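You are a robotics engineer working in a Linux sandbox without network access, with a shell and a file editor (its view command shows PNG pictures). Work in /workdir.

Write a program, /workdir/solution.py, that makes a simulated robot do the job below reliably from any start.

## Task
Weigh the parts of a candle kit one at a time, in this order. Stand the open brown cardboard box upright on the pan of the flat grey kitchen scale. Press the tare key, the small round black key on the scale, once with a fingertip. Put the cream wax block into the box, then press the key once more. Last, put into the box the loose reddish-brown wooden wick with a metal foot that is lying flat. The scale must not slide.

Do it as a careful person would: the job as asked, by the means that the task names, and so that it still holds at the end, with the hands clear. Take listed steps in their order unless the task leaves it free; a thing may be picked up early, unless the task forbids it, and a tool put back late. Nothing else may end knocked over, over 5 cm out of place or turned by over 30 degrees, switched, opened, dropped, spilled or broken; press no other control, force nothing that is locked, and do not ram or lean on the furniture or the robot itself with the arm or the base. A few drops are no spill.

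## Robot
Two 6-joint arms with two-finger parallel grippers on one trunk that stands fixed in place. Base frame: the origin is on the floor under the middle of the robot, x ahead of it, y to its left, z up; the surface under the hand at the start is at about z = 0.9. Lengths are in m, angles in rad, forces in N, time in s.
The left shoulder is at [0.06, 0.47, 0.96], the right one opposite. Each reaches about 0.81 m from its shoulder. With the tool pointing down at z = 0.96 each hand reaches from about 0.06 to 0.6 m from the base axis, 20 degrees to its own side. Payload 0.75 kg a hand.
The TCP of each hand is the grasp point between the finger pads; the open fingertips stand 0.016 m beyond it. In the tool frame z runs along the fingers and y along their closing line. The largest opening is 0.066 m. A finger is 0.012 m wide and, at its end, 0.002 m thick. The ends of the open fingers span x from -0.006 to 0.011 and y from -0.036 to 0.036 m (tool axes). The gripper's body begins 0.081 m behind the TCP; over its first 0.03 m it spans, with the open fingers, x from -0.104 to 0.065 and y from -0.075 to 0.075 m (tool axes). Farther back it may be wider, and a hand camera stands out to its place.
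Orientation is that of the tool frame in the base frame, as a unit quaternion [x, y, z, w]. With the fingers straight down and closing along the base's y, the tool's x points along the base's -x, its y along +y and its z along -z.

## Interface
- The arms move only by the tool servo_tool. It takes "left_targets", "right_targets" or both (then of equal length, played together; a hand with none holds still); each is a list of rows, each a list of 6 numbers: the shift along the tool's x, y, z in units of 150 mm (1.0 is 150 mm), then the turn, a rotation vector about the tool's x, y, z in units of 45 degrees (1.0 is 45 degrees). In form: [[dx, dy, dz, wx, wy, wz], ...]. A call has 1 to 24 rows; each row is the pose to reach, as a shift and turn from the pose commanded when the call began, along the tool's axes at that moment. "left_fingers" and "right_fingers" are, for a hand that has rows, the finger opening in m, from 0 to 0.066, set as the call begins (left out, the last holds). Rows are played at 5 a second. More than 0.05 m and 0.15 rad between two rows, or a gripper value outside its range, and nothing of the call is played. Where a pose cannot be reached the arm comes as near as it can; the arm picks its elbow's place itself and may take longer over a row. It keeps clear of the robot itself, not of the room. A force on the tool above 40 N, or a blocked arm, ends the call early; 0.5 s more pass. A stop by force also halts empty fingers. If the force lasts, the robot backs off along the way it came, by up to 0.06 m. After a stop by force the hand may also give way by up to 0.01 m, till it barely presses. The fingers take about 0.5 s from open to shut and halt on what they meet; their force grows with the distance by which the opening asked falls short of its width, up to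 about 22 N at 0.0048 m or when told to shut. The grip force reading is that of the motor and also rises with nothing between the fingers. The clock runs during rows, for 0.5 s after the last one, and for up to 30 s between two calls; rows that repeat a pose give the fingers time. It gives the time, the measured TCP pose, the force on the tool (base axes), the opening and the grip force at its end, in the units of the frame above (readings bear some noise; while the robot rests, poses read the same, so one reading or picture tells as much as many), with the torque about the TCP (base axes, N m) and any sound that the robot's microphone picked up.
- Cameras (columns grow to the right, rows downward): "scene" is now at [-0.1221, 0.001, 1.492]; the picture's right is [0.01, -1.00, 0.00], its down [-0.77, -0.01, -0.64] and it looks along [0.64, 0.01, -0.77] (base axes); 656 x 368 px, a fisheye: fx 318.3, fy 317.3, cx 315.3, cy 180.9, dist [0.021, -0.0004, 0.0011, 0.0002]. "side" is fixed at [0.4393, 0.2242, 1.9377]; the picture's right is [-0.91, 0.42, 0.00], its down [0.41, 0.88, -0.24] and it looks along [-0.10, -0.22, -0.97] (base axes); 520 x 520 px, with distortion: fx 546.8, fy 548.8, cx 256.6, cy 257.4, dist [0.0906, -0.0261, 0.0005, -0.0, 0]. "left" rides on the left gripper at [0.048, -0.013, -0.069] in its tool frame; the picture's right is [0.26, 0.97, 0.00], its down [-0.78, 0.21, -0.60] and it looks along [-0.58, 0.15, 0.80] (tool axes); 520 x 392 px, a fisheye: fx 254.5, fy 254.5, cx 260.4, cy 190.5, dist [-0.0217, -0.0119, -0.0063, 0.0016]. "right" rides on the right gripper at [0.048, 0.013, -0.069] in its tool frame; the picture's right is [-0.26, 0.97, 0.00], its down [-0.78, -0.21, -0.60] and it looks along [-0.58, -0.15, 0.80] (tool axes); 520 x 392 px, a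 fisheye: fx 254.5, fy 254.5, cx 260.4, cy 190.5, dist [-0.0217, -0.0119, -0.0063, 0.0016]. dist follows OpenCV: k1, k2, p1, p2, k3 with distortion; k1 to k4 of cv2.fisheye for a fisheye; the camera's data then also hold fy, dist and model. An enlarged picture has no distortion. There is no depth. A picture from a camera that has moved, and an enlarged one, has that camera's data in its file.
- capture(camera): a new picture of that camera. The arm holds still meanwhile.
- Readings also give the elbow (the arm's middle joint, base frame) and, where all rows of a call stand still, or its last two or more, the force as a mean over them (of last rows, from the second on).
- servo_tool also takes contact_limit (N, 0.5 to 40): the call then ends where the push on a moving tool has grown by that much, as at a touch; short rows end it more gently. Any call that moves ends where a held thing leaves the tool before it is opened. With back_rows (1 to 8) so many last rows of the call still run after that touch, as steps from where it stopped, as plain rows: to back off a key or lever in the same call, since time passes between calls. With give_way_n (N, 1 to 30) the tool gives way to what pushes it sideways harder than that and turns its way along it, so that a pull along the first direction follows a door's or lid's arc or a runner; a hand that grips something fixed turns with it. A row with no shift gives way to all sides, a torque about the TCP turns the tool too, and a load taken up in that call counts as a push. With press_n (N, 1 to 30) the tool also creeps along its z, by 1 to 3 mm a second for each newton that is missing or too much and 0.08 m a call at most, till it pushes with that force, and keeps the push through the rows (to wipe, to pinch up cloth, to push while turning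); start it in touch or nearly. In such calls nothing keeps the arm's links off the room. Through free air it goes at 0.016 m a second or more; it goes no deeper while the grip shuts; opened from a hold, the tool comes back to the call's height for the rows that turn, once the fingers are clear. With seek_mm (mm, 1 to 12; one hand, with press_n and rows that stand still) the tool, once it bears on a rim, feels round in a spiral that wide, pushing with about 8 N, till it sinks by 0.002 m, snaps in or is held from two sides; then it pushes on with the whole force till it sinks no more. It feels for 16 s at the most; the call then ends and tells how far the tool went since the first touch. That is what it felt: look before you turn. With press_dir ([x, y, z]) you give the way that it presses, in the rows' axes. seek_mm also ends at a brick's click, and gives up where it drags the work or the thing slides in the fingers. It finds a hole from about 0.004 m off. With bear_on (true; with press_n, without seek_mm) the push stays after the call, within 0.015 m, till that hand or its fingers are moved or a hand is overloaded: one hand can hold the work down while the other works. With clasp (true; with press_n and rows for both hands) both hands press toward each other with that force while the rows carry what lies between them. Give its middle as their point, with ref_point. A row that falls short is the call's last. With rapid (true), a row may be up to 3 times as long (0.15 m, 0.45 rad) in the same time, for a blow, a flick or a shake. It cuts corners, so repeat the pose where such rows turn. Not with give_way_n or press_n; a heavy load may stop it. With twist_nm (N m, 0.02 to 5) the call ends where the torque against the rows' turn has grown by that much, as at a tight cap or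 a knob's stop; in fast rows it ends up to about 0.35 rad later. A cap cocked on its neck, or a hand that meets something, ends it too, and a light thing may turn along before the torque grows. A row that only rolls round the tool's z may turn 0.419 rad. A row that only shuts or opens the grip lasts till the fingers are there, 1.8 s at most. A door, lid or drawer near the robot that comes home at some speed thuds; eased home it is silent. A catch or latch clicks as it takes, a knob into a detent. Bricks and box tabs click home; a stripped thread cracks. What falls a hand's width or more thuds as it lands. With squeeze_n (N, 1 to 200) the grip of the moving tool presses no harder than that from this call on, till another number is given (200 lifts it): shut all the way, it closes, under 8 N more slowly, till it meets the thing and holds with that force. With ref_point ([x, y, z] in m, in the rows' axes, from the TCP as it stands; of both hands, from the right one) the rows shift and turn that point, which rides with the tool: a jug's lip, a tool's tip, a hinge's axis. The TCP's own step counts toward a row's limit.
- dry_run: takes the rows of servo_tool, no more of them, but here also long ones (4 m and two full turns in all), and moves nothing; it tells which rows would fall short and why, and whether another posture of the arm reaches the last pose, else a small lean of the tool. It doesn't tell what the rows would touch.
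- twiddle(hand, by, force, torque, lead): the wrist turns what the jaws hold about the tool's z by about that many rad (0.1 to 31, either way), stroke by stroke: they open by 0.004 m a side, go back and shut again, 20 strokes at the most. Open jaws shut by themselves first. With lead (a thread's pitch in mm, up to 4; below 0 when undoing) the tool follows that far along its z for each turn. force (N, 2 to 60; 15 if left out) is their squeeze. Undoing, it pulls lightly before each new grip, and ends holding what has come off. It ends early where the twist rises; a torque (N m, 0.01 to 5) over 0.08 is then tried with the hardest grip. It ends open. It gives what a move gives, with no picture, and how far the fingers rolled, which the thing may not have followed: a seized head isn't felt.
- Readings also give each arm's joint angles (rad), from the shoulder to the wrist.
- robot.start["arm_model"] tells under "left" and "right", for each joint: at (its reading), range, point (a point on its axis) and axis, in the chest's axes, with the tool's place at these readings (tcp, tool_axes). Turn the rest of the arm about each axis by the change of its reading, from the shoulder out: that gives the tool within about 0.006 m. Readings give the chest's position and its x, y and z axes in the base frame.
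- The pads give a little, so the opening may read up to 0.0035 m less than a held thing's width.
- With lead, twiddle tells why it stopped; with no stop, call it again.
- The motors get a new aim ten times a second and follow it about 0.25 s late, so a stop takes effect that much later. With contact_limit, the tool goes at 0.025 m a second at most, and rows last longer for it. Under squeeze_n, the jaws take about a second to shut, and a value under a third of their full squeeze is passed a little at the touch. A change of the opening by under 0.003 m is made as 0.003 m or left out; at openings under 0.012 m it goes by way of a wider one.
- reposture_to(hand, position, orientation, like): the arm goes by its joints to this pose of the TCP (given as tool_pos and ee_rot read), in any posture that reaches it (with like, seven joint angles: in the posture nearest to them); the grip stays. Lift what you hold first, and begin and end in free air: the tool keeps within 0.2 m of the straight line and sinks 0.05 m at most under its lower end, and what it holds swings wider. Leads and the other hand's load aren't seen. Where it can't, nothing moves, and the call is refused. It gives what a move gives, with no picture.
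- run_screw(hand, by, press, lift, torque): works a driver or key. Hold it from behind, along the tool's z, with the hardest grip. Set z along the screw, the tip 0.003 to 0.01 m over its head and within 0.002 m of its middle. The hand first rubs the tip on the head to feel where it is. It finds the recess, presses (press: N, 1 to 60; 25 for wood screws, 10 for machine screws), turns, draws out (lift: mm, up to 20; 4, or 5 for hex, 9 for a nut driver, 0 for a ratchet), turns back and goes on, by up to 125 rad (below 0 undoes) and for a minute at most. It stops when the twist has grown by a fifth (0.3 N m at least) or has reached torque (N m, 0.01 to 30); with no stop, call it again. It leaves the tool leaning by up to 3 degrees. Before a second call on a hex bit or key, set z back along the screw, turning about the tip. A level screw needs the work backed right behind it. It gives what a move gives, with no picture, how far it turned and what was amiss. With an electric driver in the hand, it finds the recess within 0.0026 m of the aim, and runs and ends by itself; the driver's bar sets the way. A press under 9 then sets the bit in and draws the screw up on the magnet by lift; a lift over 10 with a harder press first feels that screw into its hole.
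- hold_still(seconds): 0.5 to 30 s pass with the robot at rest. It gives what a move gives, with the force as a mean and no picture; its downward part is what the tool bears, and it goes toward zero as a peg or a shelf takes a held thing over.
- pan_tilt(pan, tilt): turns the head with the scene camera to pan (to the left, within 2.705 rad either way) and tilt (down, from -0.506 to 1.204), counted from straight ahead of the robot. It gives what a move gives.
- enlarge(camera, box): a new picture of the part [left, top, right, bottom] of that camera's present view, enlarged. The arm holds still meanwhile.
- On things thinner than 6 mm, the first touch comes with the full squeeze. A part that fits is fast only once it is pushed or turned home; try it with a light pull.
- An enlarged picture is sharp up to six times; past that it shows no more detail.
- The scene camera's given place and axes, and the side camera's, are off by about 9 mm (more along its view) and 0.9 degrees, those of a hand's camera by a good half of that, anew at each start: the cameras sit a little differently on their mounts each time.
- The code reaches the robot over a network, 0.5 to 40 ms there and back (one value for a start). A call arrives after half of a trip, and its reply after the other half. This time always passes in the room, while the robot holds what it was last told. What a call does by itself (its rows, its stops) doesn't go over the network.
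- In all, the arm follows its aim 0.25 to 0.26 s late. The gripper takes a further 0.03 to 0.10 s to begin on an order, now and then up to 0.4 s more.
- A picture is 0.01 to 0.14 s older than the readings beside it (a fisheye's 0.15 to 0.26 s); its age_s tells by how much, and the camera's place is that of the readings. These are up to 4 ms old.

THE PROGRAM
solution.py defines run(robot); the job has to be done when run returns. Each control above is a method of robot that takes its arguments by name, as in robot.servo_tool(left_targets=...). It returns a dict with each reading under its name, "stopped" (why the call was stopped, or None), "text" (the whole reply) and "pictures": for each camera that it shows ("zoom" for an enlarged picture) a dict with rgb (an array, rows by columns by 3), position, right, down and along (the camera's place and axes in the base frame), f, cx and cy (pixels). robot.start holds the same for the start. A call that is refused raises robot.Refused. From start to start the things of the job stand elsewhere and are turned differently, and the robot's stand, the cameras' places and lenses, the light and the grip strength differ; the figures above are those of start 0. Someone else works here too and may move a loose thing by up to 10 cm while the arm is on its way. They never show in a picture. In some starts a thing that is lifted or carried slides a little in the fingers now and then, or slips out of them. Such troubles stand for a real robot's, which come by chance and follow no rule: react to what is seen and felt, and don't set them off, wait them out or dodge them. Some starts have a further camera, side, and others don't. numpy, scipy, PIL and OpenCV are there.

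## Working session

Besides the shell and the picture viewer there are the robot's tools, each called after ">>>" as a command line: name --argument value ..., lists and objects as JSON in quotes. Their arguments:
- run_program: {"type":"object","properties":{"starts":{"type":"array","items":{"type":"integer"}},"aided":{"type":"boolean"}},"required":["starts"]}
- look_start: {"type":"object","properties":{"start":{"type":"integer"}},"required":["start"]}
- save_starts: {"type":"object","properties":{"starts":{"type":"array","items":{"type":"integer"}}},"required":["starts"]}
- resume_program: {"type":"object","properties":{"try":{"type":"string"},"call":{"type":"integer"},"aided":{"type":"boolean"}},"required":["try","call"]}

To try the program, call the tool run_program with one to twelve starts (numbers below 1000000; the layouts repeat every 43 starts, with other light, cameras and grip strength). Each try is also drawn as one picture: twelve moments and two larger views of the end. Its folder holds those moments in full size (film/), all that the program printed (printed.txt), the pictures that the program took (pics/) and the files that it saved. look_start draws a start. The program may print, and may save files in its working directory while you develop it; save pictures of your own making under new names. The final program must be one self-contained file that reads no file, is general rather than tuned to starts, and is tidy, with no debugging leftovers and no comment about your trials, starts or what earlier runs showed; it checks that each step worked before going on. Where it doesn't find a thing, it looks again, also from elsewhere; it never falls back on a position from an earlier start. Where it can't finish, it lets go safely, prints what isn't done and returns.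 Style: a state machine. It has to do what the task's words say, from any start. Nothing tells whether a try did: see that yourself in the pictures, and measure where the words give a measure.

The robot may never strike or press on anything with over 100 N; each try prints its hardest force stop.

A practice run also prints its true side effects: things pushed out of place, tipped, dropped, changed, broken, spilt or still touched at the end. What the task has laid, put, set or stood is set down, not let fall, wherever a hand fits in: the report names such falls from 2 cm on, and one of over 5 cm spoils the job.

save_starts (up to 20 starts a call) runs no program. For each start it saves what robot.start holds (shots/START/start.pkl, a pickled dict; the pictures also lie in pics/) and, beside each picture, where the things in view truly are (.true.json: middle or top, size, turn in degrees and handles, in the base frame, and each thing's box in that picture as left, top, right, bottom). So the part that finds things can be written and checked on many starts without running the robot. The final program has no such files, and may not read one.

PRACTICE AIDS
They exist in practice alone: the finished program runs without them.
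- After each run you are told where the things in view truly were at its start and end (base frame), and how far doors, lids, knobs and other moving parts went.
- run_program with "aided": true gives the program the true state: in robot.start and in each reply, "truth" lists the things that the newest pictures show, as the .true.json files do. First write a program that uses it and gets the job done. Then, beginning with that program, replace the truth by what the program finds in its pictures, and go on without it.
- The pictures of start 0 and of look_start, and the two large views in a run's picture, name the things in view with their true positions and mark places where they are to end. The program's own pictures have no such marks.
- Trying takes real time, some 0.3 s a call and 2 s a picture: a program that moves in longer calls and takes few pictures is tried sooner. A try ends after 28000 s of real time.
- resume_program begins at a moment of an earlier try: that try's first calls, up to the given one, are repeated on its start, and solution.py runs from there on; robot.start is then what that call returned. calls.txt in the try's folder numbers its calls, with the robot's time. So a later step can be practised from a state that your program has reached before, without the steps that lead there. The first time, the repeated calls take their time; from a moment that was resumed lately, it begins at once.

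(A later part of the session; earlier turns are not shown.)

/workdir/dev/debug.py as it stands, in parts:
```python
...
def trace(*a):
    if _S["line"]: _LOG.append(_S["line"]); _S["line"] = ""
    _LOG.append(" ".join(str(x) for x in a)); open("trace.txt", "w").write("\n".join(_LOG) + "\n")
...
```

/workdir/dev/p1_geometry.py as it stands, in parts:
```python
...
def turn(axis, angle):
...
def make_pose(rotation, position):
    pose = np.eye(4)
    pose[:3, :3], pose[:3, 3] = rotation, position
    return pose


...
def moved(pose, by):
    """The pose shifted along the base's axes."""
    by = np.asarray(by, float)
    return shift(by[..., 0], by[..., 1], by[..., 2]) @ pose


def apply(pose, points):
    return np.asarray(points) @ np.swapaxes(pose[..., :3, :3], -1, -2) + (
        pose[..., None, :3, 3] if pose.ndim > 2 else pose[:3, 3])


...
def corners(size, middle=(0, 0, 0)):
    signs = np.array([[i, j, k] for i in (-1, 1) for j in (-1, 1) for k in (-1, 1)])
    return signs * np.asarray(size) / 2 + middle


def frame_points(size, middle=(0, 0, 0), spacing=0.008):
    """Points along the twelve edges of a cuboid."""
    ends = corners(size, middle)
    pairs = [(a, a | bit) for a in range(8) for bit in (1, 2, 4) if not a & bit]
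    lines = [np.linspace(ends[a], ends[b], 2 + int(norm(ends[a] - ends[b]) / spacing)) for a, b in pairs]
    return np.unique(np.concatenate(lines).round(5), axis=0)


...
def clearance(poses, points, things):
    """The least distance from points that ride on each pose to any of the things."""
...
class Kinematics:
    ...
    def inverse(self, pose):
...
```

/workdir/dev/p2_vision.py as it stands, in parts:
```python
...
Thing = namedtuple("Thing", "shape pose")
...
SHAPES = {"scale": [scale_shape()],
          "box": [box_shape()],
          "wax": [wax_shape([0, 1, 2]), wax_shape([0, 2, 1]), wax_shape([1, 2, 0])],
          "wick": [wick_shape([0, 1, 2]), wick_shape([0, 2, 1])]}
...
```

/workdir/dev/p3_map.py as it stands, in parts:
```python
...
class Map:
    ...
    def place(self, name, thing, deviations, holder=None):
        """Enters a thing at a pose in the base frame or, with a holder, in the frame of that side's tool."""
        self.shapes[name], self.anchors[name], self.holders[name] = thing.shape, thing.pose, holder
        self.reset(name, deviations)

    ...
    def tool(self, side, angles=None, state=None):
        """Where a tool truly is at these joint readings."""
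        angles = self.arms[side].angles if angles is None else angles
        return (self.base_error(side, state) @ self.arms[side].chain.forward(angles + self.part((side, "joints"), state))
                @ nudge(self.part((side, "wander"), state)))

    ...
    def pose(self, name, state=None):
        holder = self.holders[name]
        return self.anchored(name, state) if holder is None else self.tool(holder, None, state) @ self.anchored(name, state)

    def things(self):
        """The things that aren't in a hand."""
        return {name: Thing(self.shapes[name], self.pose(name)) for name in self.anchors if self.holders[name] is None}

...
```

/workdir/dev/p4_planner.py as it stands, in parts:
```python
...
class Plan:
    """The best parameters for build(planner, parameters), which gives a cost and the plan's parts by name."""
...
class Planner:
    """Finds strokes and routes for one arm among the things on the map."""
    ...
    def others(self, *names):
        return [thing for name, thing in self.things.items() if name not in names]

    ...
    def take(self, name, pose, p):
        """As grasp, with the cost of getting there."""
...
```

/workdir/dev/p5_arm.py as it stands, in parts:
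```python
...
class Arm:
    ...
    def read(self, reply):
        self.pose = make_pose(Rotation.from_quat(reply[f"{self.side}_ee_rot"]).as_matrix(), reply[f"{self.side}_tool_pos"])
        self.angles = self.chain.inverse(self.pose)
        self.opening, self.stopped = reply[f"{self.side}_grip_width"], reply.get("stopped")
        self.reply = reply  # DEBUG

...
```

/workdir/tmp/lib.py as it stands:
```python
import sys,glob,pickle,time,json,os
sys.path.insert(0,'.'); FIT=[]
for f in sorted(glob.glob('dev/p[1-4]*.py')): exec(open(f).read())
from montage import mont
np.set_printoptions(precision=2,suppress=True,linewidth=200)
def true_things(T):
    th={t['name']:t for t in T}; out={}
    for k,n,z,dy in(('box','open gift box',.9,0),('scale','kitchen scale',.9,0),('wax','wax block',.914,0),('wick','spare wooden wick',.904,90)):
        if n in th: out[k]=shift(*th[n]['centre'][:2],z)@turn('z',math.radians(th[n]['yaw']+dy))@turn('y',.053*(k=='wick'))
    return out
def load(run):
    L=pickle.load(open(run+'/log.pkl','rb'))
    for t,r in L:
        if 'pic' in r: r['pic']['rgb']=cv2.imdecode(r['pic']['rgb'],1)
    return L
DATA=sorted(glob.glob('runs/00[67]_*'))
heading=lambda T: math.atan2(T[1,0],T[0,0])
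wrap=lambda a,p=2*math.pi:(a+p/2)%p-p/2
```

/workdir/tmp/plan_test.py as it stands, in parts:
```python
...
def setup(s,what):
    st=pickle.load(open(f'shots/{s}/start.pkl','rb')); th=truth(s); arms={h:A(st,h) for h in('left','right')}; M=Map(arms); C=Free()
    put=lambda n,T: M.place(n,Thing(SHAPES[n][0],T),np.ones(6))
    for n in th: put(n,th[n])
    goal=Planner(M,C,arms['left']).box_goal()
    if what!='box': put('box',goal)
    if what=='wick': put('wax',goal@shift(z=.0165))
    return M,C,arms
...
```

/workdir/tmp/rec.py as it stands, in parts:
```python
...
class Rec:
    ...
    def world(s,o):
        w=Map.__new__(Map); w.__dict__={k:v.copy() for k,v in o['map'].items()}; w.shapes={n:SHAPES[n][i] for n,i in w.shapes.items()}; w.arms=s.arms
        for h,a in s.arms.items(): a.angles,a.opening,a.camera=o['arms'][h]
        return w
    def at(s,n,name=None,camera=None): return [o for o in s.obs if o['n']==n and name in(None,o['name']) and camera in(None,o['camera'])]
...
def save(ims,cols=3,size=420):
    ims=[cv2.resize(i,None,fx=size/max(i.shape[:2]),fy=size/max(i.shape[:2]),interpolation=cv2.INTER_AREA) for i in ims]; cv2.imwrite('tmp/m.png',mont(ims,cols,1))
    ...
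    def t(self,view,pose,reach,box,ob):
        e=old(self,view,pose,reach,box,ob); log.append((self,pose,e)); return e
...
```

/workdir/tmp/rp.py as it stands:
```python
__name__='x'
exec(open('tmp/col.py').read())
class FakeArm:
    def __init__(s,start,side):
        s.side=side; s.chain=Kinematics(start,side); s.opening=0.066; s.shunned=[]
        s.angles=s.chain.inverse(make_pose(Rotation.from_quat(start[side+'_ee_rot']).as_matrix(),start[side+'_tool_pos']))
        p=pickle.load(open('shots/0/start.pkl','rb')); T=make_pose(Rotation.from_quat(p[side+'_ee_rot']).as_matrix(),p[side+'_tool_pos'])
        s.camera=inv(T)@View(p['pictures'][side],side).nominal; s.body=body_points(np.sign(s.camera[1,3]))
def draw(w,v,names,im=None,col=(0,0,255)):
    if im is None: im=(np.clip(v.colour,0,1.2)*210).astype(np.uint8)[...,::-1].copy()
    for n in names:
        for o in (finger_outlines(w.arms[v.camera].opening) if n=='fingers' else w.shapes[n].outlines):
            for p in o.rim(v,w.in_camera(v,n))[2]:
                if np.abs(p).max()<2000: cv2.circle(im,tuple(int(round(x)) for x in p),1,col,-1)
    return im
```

```bash
cd /workdir; python3 tmp/sm.py runs/020_* | grep -v "^   miss" | sed 's/AI.key:[lr][0-9.]*\/[0-9]* d[lr]=F click d[lr]=T/K/g'; awk '/== APPROACH wax/{f=1} f' runs/020_start99/trace.txt | cut -c1-200 | head -60
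```

```text
020_start101 AP.box:l0.0/0/0 CA.box:l0.0/1 AI.key:l0.4/23 dl=N click dl=N ds=N AP.wax:r2.0/21/21 f11 CA.wax:r0.9/20 f5 ds=N AI.key:l0.4/22 dl=N click dl=N ds=N AP.wick:r1.6/18/37 f13 CA.wick:r1.1/37 f12 ds=N
020_start102 AP.box:l0.1/10/10 CA.box:l0.0/9 K AP.wax:r5.3/36/33 f16 CA.wax:r3.3/35 f16 ds=F K AP.wick:r1.5/25/48 f11 CA.wick:r1.2/47 f11 MOVED@L239 SET_DOWN wick box [1. 0. 0.] tilt 0 ds=F
020_start104 AP.box:l0.4/25/25 CA.box:l0.0/27 K AP.wax:r4.3/17/22 f10 CA.wax:r1.7/30 f10 ds=F K AP.wick:r1.2/11/38 f10 CA.wick:r0.9/37 f9 ds=F
020_start105 AP.box:l0.8/37/37 MOVED@L19 GRASP box box [45. 48. 0.] tilt 0 AP.box:l0.8/37/37 CA.box:l0.2/37 K AP.wax:r3.2/45/25 f12 CA.wax:r1.3/27 f9 ds=F K AP.wick:r0.8/18/29 f9 CA.wick:r0.4/29 f8 ds=F
020_start106 AP.box:r0.3/23/23 CA.box:r0.0/23 K AP.wax:r2.4/17/27 f9 CA.wax:r1.3/27 f7 ds=F K AP.wick:r0.9/28/38 f7 CA.wick:r0.5/37 f7 MOVED@L241 SET_DOWN wick wax [1. 0. 0.] tilt 0 ds=N
020_start107 AP.box:r2.5/51/51 CA.box:r0.1/52 K AP.wax:r2.9/44/29 f11 CA.wax:r1.0/25 f6 ds=N K AP.wick:r1.3/13/7 f13 CA.wick:r0.8/3 f11 ds=N
020_start108 AP.box:l1.7/48/49 CA.box:l0.3/49 K AP.wax:r4.5/19/32 f14 CA.wax:r2.3/33 f13 ds=F K AP.wick:r2.0/14/49 f14 CA.wick:r1.2/42 f9 MOVED@L239 SET_DOWN wick wax [1. 0. 0.] tilt 0 ds=F
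020_start93 AP.box:r0.1/15/14 CA.box:r0.0/13 AI.key:r7.6/46 dr=N click MOVED@L93 PRESS_KEY key box [ 0. -2. 0.] tilt 0 MOVED@L96 PRESS_KEY key box [-1. 0. 0.] tilt 0 dr=N ds=N AP.wax:r1.1/6/5 f2 CA.wax:r0.7/1 f0 ds=N AI.key:r6.4/44 dr=N click MOVED@L186 PRESS_KEY key box [ 0. -1. 0.] tilt 0 MOVED@L187 PRESS_KEY key wax [ 0. -2. 0.] tilt 0 MOVED@L190 PRESS_KEY key box [ 0. -1. 0.] tilt 0 MOVED@L191 PRESS_KEY key wax [-1. 0. 0.] tilt 0 dr=N ds=N AP.wick:r0.6/6/18 f9 CA.wick:r0.5/19 f8 ds=N
020_start95 AP.box:l0.1/15/15 CA.box:l0.0/14 AI.key:l0.9/35 dl=N click dl=N ds=N AP.wax:r2.5/35/29 f7 CA.wax:r0.9/25 f4 MOVED@L151 SET_DOWN wax box [1. 0. 0.] tilt 0 MOVED@L155 CHECK_PLACE wax box [-1. 0. 0.] tilt 0 ds=N AI.key:l1.0/35 dl=N click dl=N ds=N AP.wick:r1.4/16/34 f12 CA.wick:r0.9/35 f12 MOVED@L244 SET_DOWN wick box [1. 0. 0.] tilt 0 ds=N
020_start97 AP.box:l0.6/33/33 CA.box:l0.1/34 K AP.wax:r5.6/29/25 f6 CA.wax:r1.2/22 f7 ds=F K AP.wick:r2.8/18/21 f16 CA.wick:r2.2/21 f16 MOVED@L241 CHECK_PLACE wick wax [0. 1. 0.] tilt 0 ds=F
020_start99 AP.box:l2.2/23/23 CA.box:l1.8/23 AI.key:r2.7/19 dr=N click dr=N ds=T AP.wax:r3.9/36/28 f10 MOVED@L122 GRASP wax wax [37. 83. 0.] tilt 0 [L128 GRASP wax: the wax is not where it was ] SE.wax:r0.3/30 SE.wax:r0.1/25 AP.wax:r35.4/47/34 f10 [L171 110  ['the right wrist leant on something, up to 8 N']] [L173 111  ['the right wrist leant on something, up to 8 N']] [L175 112  ['the right wrist leant on something, up to 5 N']] [L177 113  ['the right wrist leant on something, up to 5 N']] [L178 GRASP wax: the fingers missed the wax ] [L180 114  ['the right wrist leant on something, up to 5 N']] MOVED@L184 SEARCH wax box [-2. -1. 0.] tilt 0 MOVED@L185 SEARCH wax wax [16. 37. 0.] tilt 0 AP.wax:l55.3/60/31 f16 [L193 APPROACH wax: there is no safe way to put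 the wax into the box ] AP.wax:l55.3/60/31 f16 [L200 APPROACH wax: there is no safe way to put the wax into the box ] AP.wax:l55.3/60/31 f16 [L207 APPROACH wax: there is no safe way to put the wax into the box ] AP.wax:l55.3/60/31 f16 [L214 APPROACH wax: there is no safe way to put the wax into the box ] AP.wax:l55.3/60/31 f16 [L221 APPROACH wax: there is no safe way to put the wax into the box ] AP.wax:l55.3/60/31 f16 [L228 APPROACH wax: there is no safe way to put the wax into the box ]
== APPROACH wax
  plan right cost 3.9 take tilt 36 put tilt 28 fall 10 1.989 0.002 0.018 0.627 -0.115 0.04 -0.09 -0.013 -0.001 0.002 -0.024 -0.137 0.125 -0.36
    #82 scene: wax 1.00 e[0,-2,0] |
    #83 right: fingers 0.84 |
    #83 right: wax 1.00 | wick 1.00 | shift 2
== GRASP wax
  refined right cost 3.8 take tilt 37 put tilt 28 fall 11 1.925 0.002 0.018 0.639 -0.108 0.056 -0.085 -0.008 -0.001 0.001 -0.039 -0.142 0.117 -0.307
  MOVED 85 wax block [37. 83.  0.] tilt 0
find wax scene 0.6 False 0
    #87 right: fingers 0.72 |
    #87 right:  shift 0
 wax 0.57 e[4,-2,0] |
find wax right 0.6 False 1
SETBACK the wax is not where it was 
== RECOVER wax
== NEXT_STEP wax
== SEARCH wax
find wax scene 0.6 False 0
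find wax scene 0.6 False 0
  plan right cost 0.3 look tilt 30 0.028 0.094 1.878 0.266
    #93 right: box 1.00 | scale 1.00 | wick 1.00 | shift 2
  in_box wax right 0
    #93 right: wax 0.56 e[-1,1,0] | wax 0.45 e[-8,9,11] | wax 0.00[[(6,18,32)],3,1.58] |
find wax right 0.6 False 3
 wax 0.57 e[-3,1,2] | wax 0.44 e[-6,9,6] | wax 0.54[[(15,20,28)],13,0.27] e[-13,12,22] |
find wax right 0.6 False 3
find wax scene 0.6 False 0
find wax scene 0.6 False 0
find wax scene 0.6 False 0
find wax scene 0.6 False 0
find wax scene 0.6 False 0
find wax scene 0.6 False 0
find wax scene 0.6 False 0
find wax scene 0.6 False 0
  plan right cost 0.1 look tilt 25 0.203 0.013 3.105 0.277
    #99 right: box 1.00 | scale 1.00 | wick 1.00 | shift 1
  in_box wax right 0
    #99 right: wax 0.90 e[-1,-3,0] |
find wax right 0.9 True 3
== NEXT_STEP wax
  box on pan [9.1 6.6] 0.36205354913509263
== APPROACH wax
  direct right cost 35.4 take tilt 47 put tilt 34 fall 10 0.894 0.008 0.018 -0.754 0.344 0.35 -0.192 -0.001 -0.001 0. 2.814 0.036 -0.377 -0.182 onward 2.1
  plan right cost 35.4 take tilt 47 put tilt 34 fall 10 0.894 0.008 0.018 -0.754 0.344 0.35 -0.192 -0.001 -0.001 0. 2.814 0.036 -0.377 -0.182
    #102 scene: wax 0.42 e[-2,-1,3] |
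    #103 right: fingers 0.86 |
    #103 right: wax 1.00 | wick 1.00 | shift 2
== GRASP wax
  refined right cost 51.5 take tilt 52 put tilt 35 fall 14 0.932 0.022 0.018 -0.85 0.35 0.35 -0.299 0.008 -0.004 0. 2.781 0.111 -0.421 -0.017
    #105 scene: wax 0.29 e[0,-1,1] |
    #106 right: fingers 0.88 |
    #106 right: wax 1.00 | shift 1
  refined right cost 53.5 take tilt 53 put tilt 37 fall 16 0.872 0.024 0.017 -0.88 0.35 0.35 -0.277 0.007 -0.003 0. 2.739 0.102 -0.406 0.003
  glide 6 miss [ 0.3 -0.1  0.6] [14.0, 14.7, 1.8]
  glide 25 miss [ 0.4 -0.3  2.9] [11.0, 9.7, 0.1]
  glide 22 miss [0.5 0.7 4.1] [-15.6, -14.7, -1.8]
  !! 110  ['the right wrist leant on something, up to 8 N']
  glide 15 miss [-0.2 -0.3  6. ] [19.5, 19.0, 4.3]
  !! 111  ['the right wrist leant on something, up to 8 N']
  glide 6 miss [1.2 0.  6. ] [-0.2, -1.0, 1.8]
```

View /workdir/runs/020_start99/film.png

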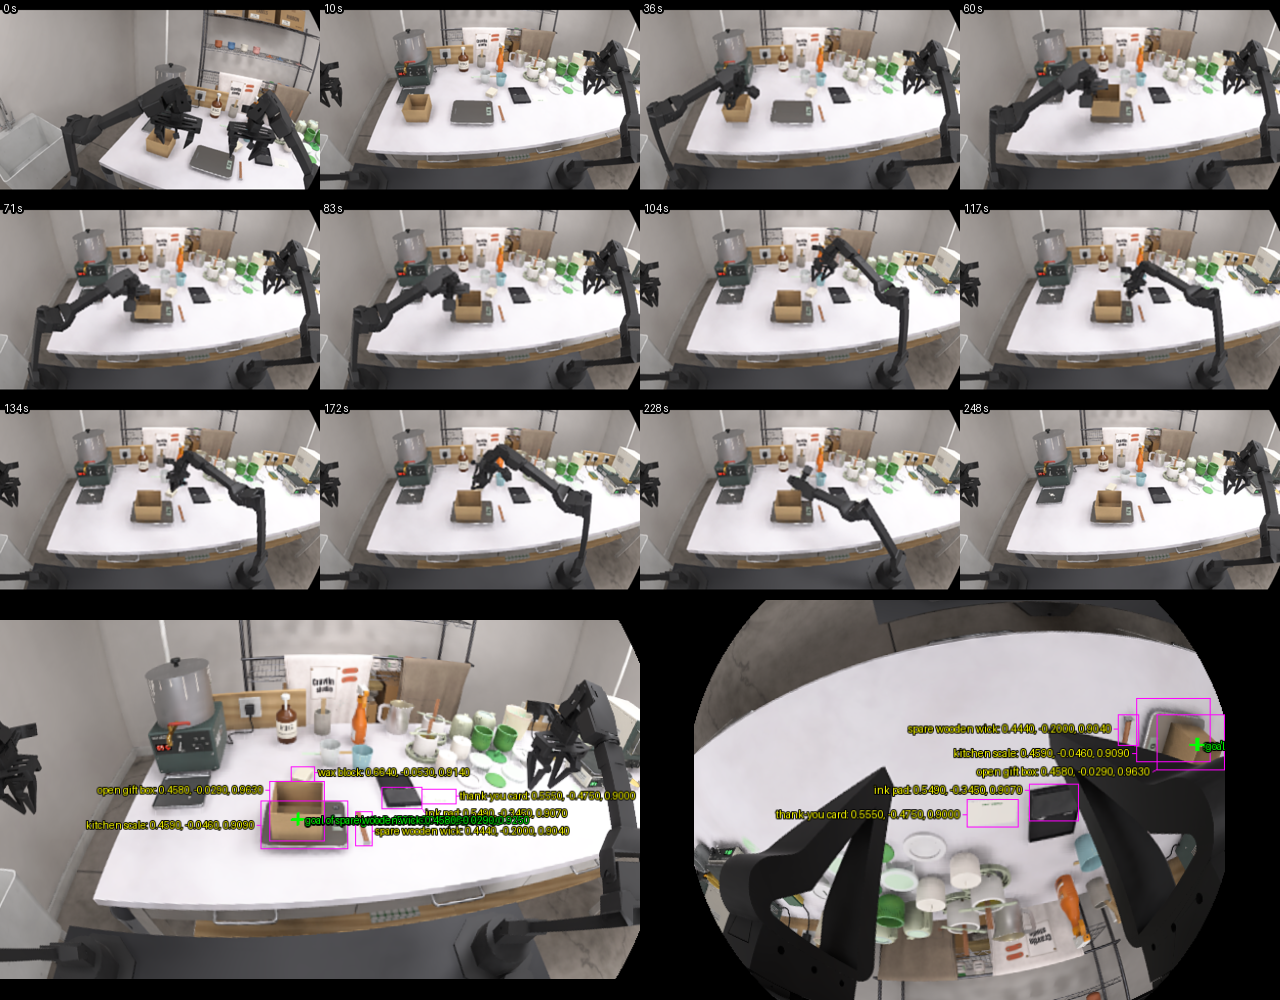

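```bash
cd /workdir; grep -h "MOVED.*\(GRASP\|APPROACH\)" <(python3 tmp/sm.py runs/01[4-9]_* runs/02* 2>/dev/null| tr ' ' '\n' | tr '\n' ' ' | sed 's/MOVED/\nMOVED/g') | cut -c1-60; python3 - <<'E'
exec(open('tmp/rec.py').read())
R=Rec('runs/020_start99'); st,mv=pickle.load(open('runs/020_start99/moves.pkl','rb'))
o=R.at(106)[-1]; w=R.world(o); a=R.arms['right']
print({n:t.pose[:3,3] for n,t in w.things().items()})
print(apply(w.pose('box'),corners([.125,.125,0],[0,0,.09]))[::2])
for k,r in mv:
    if 225<r['time']<240 :
        T=make_pose(Rotation.from_quat(r['right_ee_rot']).as_matrix(),r['right_tool_pos']); q=a.chain.inverse(T); T=w.tool('right',q)
        print(r['time'],T[:3,3],'z',T[:3,2],'y',T[:3,1],'wrist',apply(T,[0,0,-.2]),'elbow',r['right_elbow'],q)
        P=apply(inv(T)@w.pose('box'),frame_points([.125,.125,0],[0,0,.09],0.004)); d=np.hypot(P[:,0],P[:,1]); print('   nearest rim pt in tool frame',P[d.argmin()]*1000, clearance(T,a.body,[w.things()['box']])*1000)
E
ls runs/020_start99/film; python3 - <<'E'
from PIL import Image
im=Image.open('/workdir/runs/020_start99/film/10_228s.png'); print(im.size)
w,h=im.size; im.crop((int(w*.3),int(h*.2),int(w*.85),int(h*.8))).resize((1200,int(1200*h*.6/(w*.55))),Image.LANCZOS).save('/workdir/tmp/m.png')
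E
```

```text
{'box': array([ 0.46, -0.03,  0.92]), 'wick': array([ 0.44, -0.2 ,  0.9 ]), 'scale': array([ 0.46, -0.05,  0.9 ]), 'wax': array([ 0.65, -0.09,  0.92])}
[[ 0.4   0.04  1.01]
 [ 0.53  0.03  1.01]
 [ 0.39 -0.08  1.01]
 [ 0.52 -0.1   1.01]]
225.7 [ 0.64 -0.11  0.96] z [ 0.79 -0.14 -0.6 ] y [0.4  0.85 0.33] wrist [ 0.49 -0.09  1.08] elbow [0.2652, -0.2799, 1.084] [ 0.75  1.16  0.43 -0.87  1.08  1.65]
   nearest rim pt in tool frame [  36.43  -18.85 -128.96] 15.877537429332733
228.4 [ 0.65 -0.11  0.95] z [ 0.79 -0.13 -0.59] y [0.4  0.85 0.34] wrist [ 0.49 -0.08  1.07] elbow [0.271, -0.275, 1.0641] [ 0.75  1.22  0.35 -0.87  1.08  1.65]
   nearest rim pt in tool frame [  27.15  -16.23 -144.44] 6.924231071025133
231.0 [ 0.65 -0.11  0.94] z [ 0.79 -0.14 -0.59] y [0.41 0.85 0.34] wrist [ 0.5  -0.08  1.06] elbow [0.2752, -0.2731, 1.0529] [ 0.74  1.26  0.31 -0.87  1.09  1.65]
   nearest rim pt in tool frame [  24.01  -12.71 -152.18] 4.203200340270996
233.3 [ 0.66 -0.11  0.94] z [ 0.79 -0.14 -0.59] y [0.4  0.85 0.34] wrist [ 0.5  -0.08  1.06] elbow [0.2761, -0.2729, 1.0501] [ 0.74  1.27  0.28 -0.86  1.09  1.63]
   nearest rim pt in tool frame [  24.55  -13.32 -153.23] 3.992825746536255
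235.1 [ 0.66 -0.11  0.94] z [ 0.79 -0.14 -0.59] y [0.4  0.85 0.34] wrist [ 0.5  -0.08  1.06] elbow [0.276, -0.272, 1.0489] [ 0.74  1.27  0.27 -0.85  1.1   1.62]
   nearest rim pt in tool frame [  27.33  -14.48 -150.99] 4.116751253604889
236.8 [ 0.66 -0.11  0.94] z [ 0.79 -0.14 -0.59] y [0.4  0.85 0.34] wrist [ 0.5  -0.08  1.06] elbow [0.276, -0.273, 1.05] [ 0.74  1.27  0.28 -0.86  1.1   1.63]
   nearest rim pt in tool frame [  25.14  -13.52 -152.36] 4.046820104122162
00_0s.png
01_10s.png
02_36s.png
03_60s.png
04_71s.png
05_83s.png
06_104s.png
07_117s.png
08_134s.png
09_172s.png
10_228s.png
11_248s.png
(640, 400)
```

View /workdir/tmp/m.png

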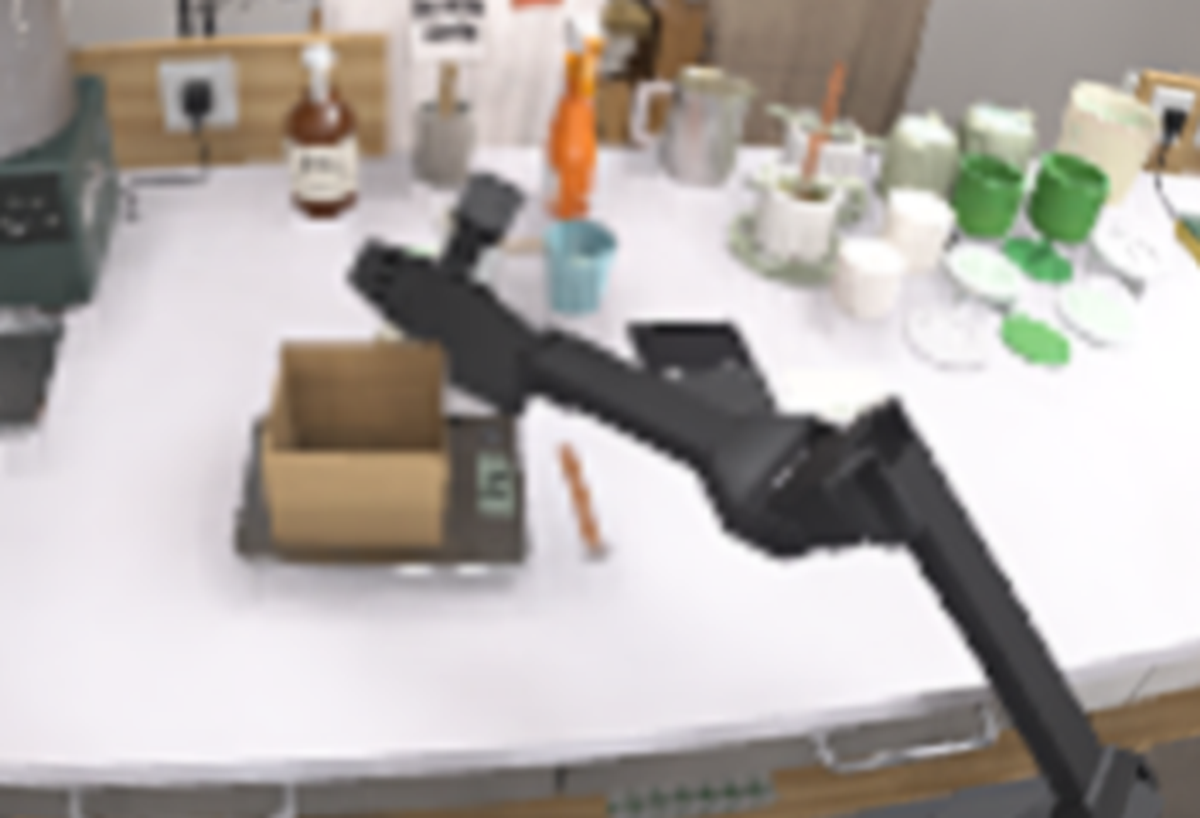

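```bash
cd /workdir; cat tmp/plan_test.py; python3 - <<'E'
import glob,re,pickle,numpy as np
for f in sorted(glob.glob('runs/0[12]*/trace.txt')):
    st=''
    for l in open(f):
        if l.startswith('=='): st=l[3:].strip()
        m=re.match(r'  MOVED (\d+) (.*?) \[(.*?)\]',l)
        if m and st.split()[0] in('APPROACH','GRASP','AIM_AT_KEY') and np.hypot(*map(float,m[3].split()[:2]))>20: print(f[5:17],st,m[2],m[3])
for run in sorted(glob.glob('runs/00[67]_*')):
    pos={}
    for t,r in pickle.load(open(run+'/log.pkl','rb')):
        for x in r.get('truth') or []:
            if x['name'] in('wax block','open gift box','spare wooden wick','kitchen scale'):
                p=np.array(x['centre']); q=pos.setdefault(x['name'],p)
                if np.abs(p-q).max()>.02: print(run,x['name'],q,(p-q)*1000); pos[x['name']]=p
E
```

```text
exec(open('tmp/lib.py').read())
class A:
    def __init__(s,st,side):
        s.side=side; s.chain=Kinematics(st,side); s.body=body_points(-1 if side=='left' else 1); s.angles=np.zeros(6); s.opening=.066
        p=st['pictures'][side]; s.camera=inv(make_pose(Rotation.from_quat(st[side+'_ee_rot']).as_matrix(),st[side+'_tool_pos']))@make_pose(np.column_stack([p['right'],p['down'],p['along']]),p['position'])
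class Free(Clutter):
    def __init__(s): s.heights=np.zeros(s.SHAPE); s.room=np.ones(s.SHAPE); s.room[:20]=0; s.room[45:]=0
def truth(s):
    T=[]
    for f in glob.glob(f'shots/{s}/pics/*.true.json'): T+=json.load(open(f))['things']
    return true_things(T)
def tilt(T): return math.degrees(math.acos(-T[2,2]))
def setup(s,what):
    st=pickle.load(open(f'shots/{s}/start.pkl','rb')); th=truth(s); arms={h:A(st,h) for h in('left','right')}; M=Map(arms); C=Free()
    put=lambda n,T: M.place(n,Thing(SHAPES[n][0],T),np.ones(6))
    for n in th: put(n,th[n])
    goal=Planner(M,C,arms['left']).box_goal()
    if what!='box': put('box',goal)
    if what=='wick': put('wax',goal@shift(z=.0165))
    return M,C,arms
def desc(p,M,what):
    o=f'{p.arm.side[0]} {p.cost:5.1f}'
    if hasattr(p,'take'): o+=f' take t{tilt(p.take.pose):3.0f} b{math.degrees(p.parameters[4]):3.0f} k{math.degrees(p.parameters[5]):3.0f} a{p.parameters[1]*1000:3.0f} d{p.parameters[2]*1000:3.0f}'
    o+=f' put t{tilt(p.put.pose):3.0f}'
    if hasattr(p,'fall'):
        c=clearance(p.put.along(0,.2,.45),finger_points(M.shapes[what].width+.005),[Thing(PIT,M.pose('box'))]).min(); cb=clearance(p.put.along(0,.2,.45),p.arm.body,[M.things()['box']]).min()
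        o+=f' sl{math.degrees(p.parameters[11]):3.0f} bk{math.degrees(p.parameters[12]):3.0f} fall{p.fall*1000:3.0f} c{c*1000:3.0f} cb{cb*1000:3.0f}'
    return o
def best(M,C,arms,make):
    plans=sorted((make(Planner(M,C,a)) for a in arms.values()),key=lambda p:p.cost)
    return min([p.improved(Planner(M,C,p.arm)) for p in plans if p.cost<1.5*plans[0].cost+1],key=lambda p:p.cost)
if __name__=='__main__':
  what=sys.argv[1]
  for s in map(int,sys.argv[2:]):
    M,C,arms=setup(s,what); t=time.time()
    if what=='key':
        p=best(M,C,arms,Planner.plan_press); print(s,f'{p.arm.side[0]} {p.cost:5.1f} t{tilt(p.on_key):3.0f}'); continue
    p=best(M,C,arms,lambda P:P.plan_move(what)); o=f'{s:2d} '+desc(p,M,what)
    if p.cost>HARD:
        q=best(M,C,arms,lambda P:P.plan_onward(what)); r=best(M,C,arms,lambda P:P.plan_move(what,q))
        o+=f'\n      onward {desc(q,M,what)} | relay {desc(r,M,what)} at {r.rest[:2,3]}'
    print(o+f' {time.time()-t:.0f}s',flush=True)Traceback (most recent call last):
  File "<stdin>", line 7, in <module>
IndexError: list index out of range
```

```bash
cd /workdir; sed -i 's/s.opening=.066$/s.opening=.066; s.shunned=[]/' tmp/plan_test.py; python3 - <<'E'
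import glob,re,pickle,numpy as np
for f in sorted(glob.glob('runs/0[12]*/trace.txt')):
    st='x'
    for l in open(f):
        if l.startswith('=='): st=l[3:].strip()
        m=re.match(r'  MOVED (\d+) (.*?) \[(.*?)\]',l)
        if m and st.split()[0] in('APPROACH','GRASP','AIM_AT_KEY') and np.hypot(*map(float,m[3].split()[:2]))>20: print(f[5:17],st,m[2],m[3])
for run in sorted(glob.glob('runs/00[67]_*')):
    pos={}
    for t,r in pickle.load(open(run+'/log.pkl','rb')):
        for x in r.get('truth') or []:
            if x['name'] in('wax block','open gift box','spare wooden wick','kitchen scale'):
                p=np.array(x['centre']); q=pos.setdefault(x['name'],p)
                if np.abs(p-q).max()>.02: print(run,x['name'],q,(p-q)*1000); pos[x['name']]=p
E
cat > tmp/mv_test.py <<'E'
import sys
a=sys.argv; __name__='x'; exec(open('tmp/plan_test.py').read())
what=a[1]
for s in map(int,a[2:]):
    M,C,arms=setup(s,what); rng=np.random.default_rng(s); T0=M.pose(what); sh=SHAPES[what][0]; out=[]
    while len(out)<4:
        d,b=rng.uniform(.05,.1),rng.uniform(0,2*math.pi); T=moved(T0,[d*math.cos(b),d*math.sin(b),0])@turn('z',rng.uniform(-.12,.12))
        P=Planner(M,C,arms['left'])
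        if clearance(T,sh.points,P.others(what))<0.005: continue
        M.place(what,Thing(sh,T),np.ones(6))
        def build(pl,p): return pl.take(what,T,p)[0],{}
        r=min((Plan(Planner(M,C,x),build,Planner.GRIPS[what]) for x in arms.values() if norm(T[:3,3]-x.chain.shoulder)<.85),key=lambda p:p.cost)
        out.append(f"{r.cost:.0f}"+(f"@{T[0,3]:.3f},{T[1,3]:.3f},{math.degrees(heading(T)):.0f}" if r.cost>18 else ""))
    print(s,' '.join(out),flush=True)
E
(python3 tmp/mv_test.py wax $(seq 0 2 42) > tmp/a.txt & python3 tmp/mv_test.py wax $(seq 1 2 41) > tmp/b.txt; wait); sort -n tmp/a.txt tmp/b.txt | tr '\n' '|'
```

```text
017_start126 AIM_AT_KEY key open gift box 31. 19.  0.
019_start91/ GRASP box open gift box  57. -12.   0.
020_start105 GRASP box open gift box 45. 48.  0.
020_start99/ GRASP wax wax block 37. 83.  0.
runs/006_start44 open gift box [0.45  0.257 0.945] [-9. 73.  0.]
runs/007_start48 wax block [ 0.44  -0.233  0.914] [-54.   1.   0.]
runs/007_start60 wax block [ 0.578 -0.221  0.914] [76. 56.  0.]
runs/007_start82 open gift box [0.403 0.277 0.945] [41. 56.  0.]
0 0 0 1 3|1 1 1 0 0|2 0 0 0 1|3 3 8 0 0|4 0 1 1 0|5 0 0 0 0|6 0 2 0 2|7 0 0 0 0|8 7 2 0 0|9 1 0 1 0|10 6 3 3 1|11 1 19@0.655,-0.145,112 24@0.661,-0.147,112 4|12 3 1 10 18@0.802,-0.181,-144|13 1 5 5 6|14 0 0 1 1|15 0 0 0 0|16 0 1 6 0|17 1 0 0 0|18 0 0 0 0|19 3 1 0 4|20 0 0 0 0|21 0 0 2 2|22 1 0 1 1|23 1 3 13 1|24 3 9 0 6|25 0 0 0 0|26 3 33@0.689,-0.196,-60 0 9|27 2 9 6 13|28 0 0 0 0|29 2 17 2 10|30 0 0 1 0|31 9 0 2 0|32 0 0 0 1|33 0 0 0 0|34 0 1 1 1|35 167@0.721,-0.130,102 41@0.702,-0.226,113 10 66@0.692,-0.177,110|36 0 0 0 1|37 3 7 312@0.799,-0.195,-90 68@0.740,-0.279,-83|38 0 0 0 0|39 0 0 0 0|40 0 0 2 1|41 1 2 0 1|42 0 0 0 0|
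```

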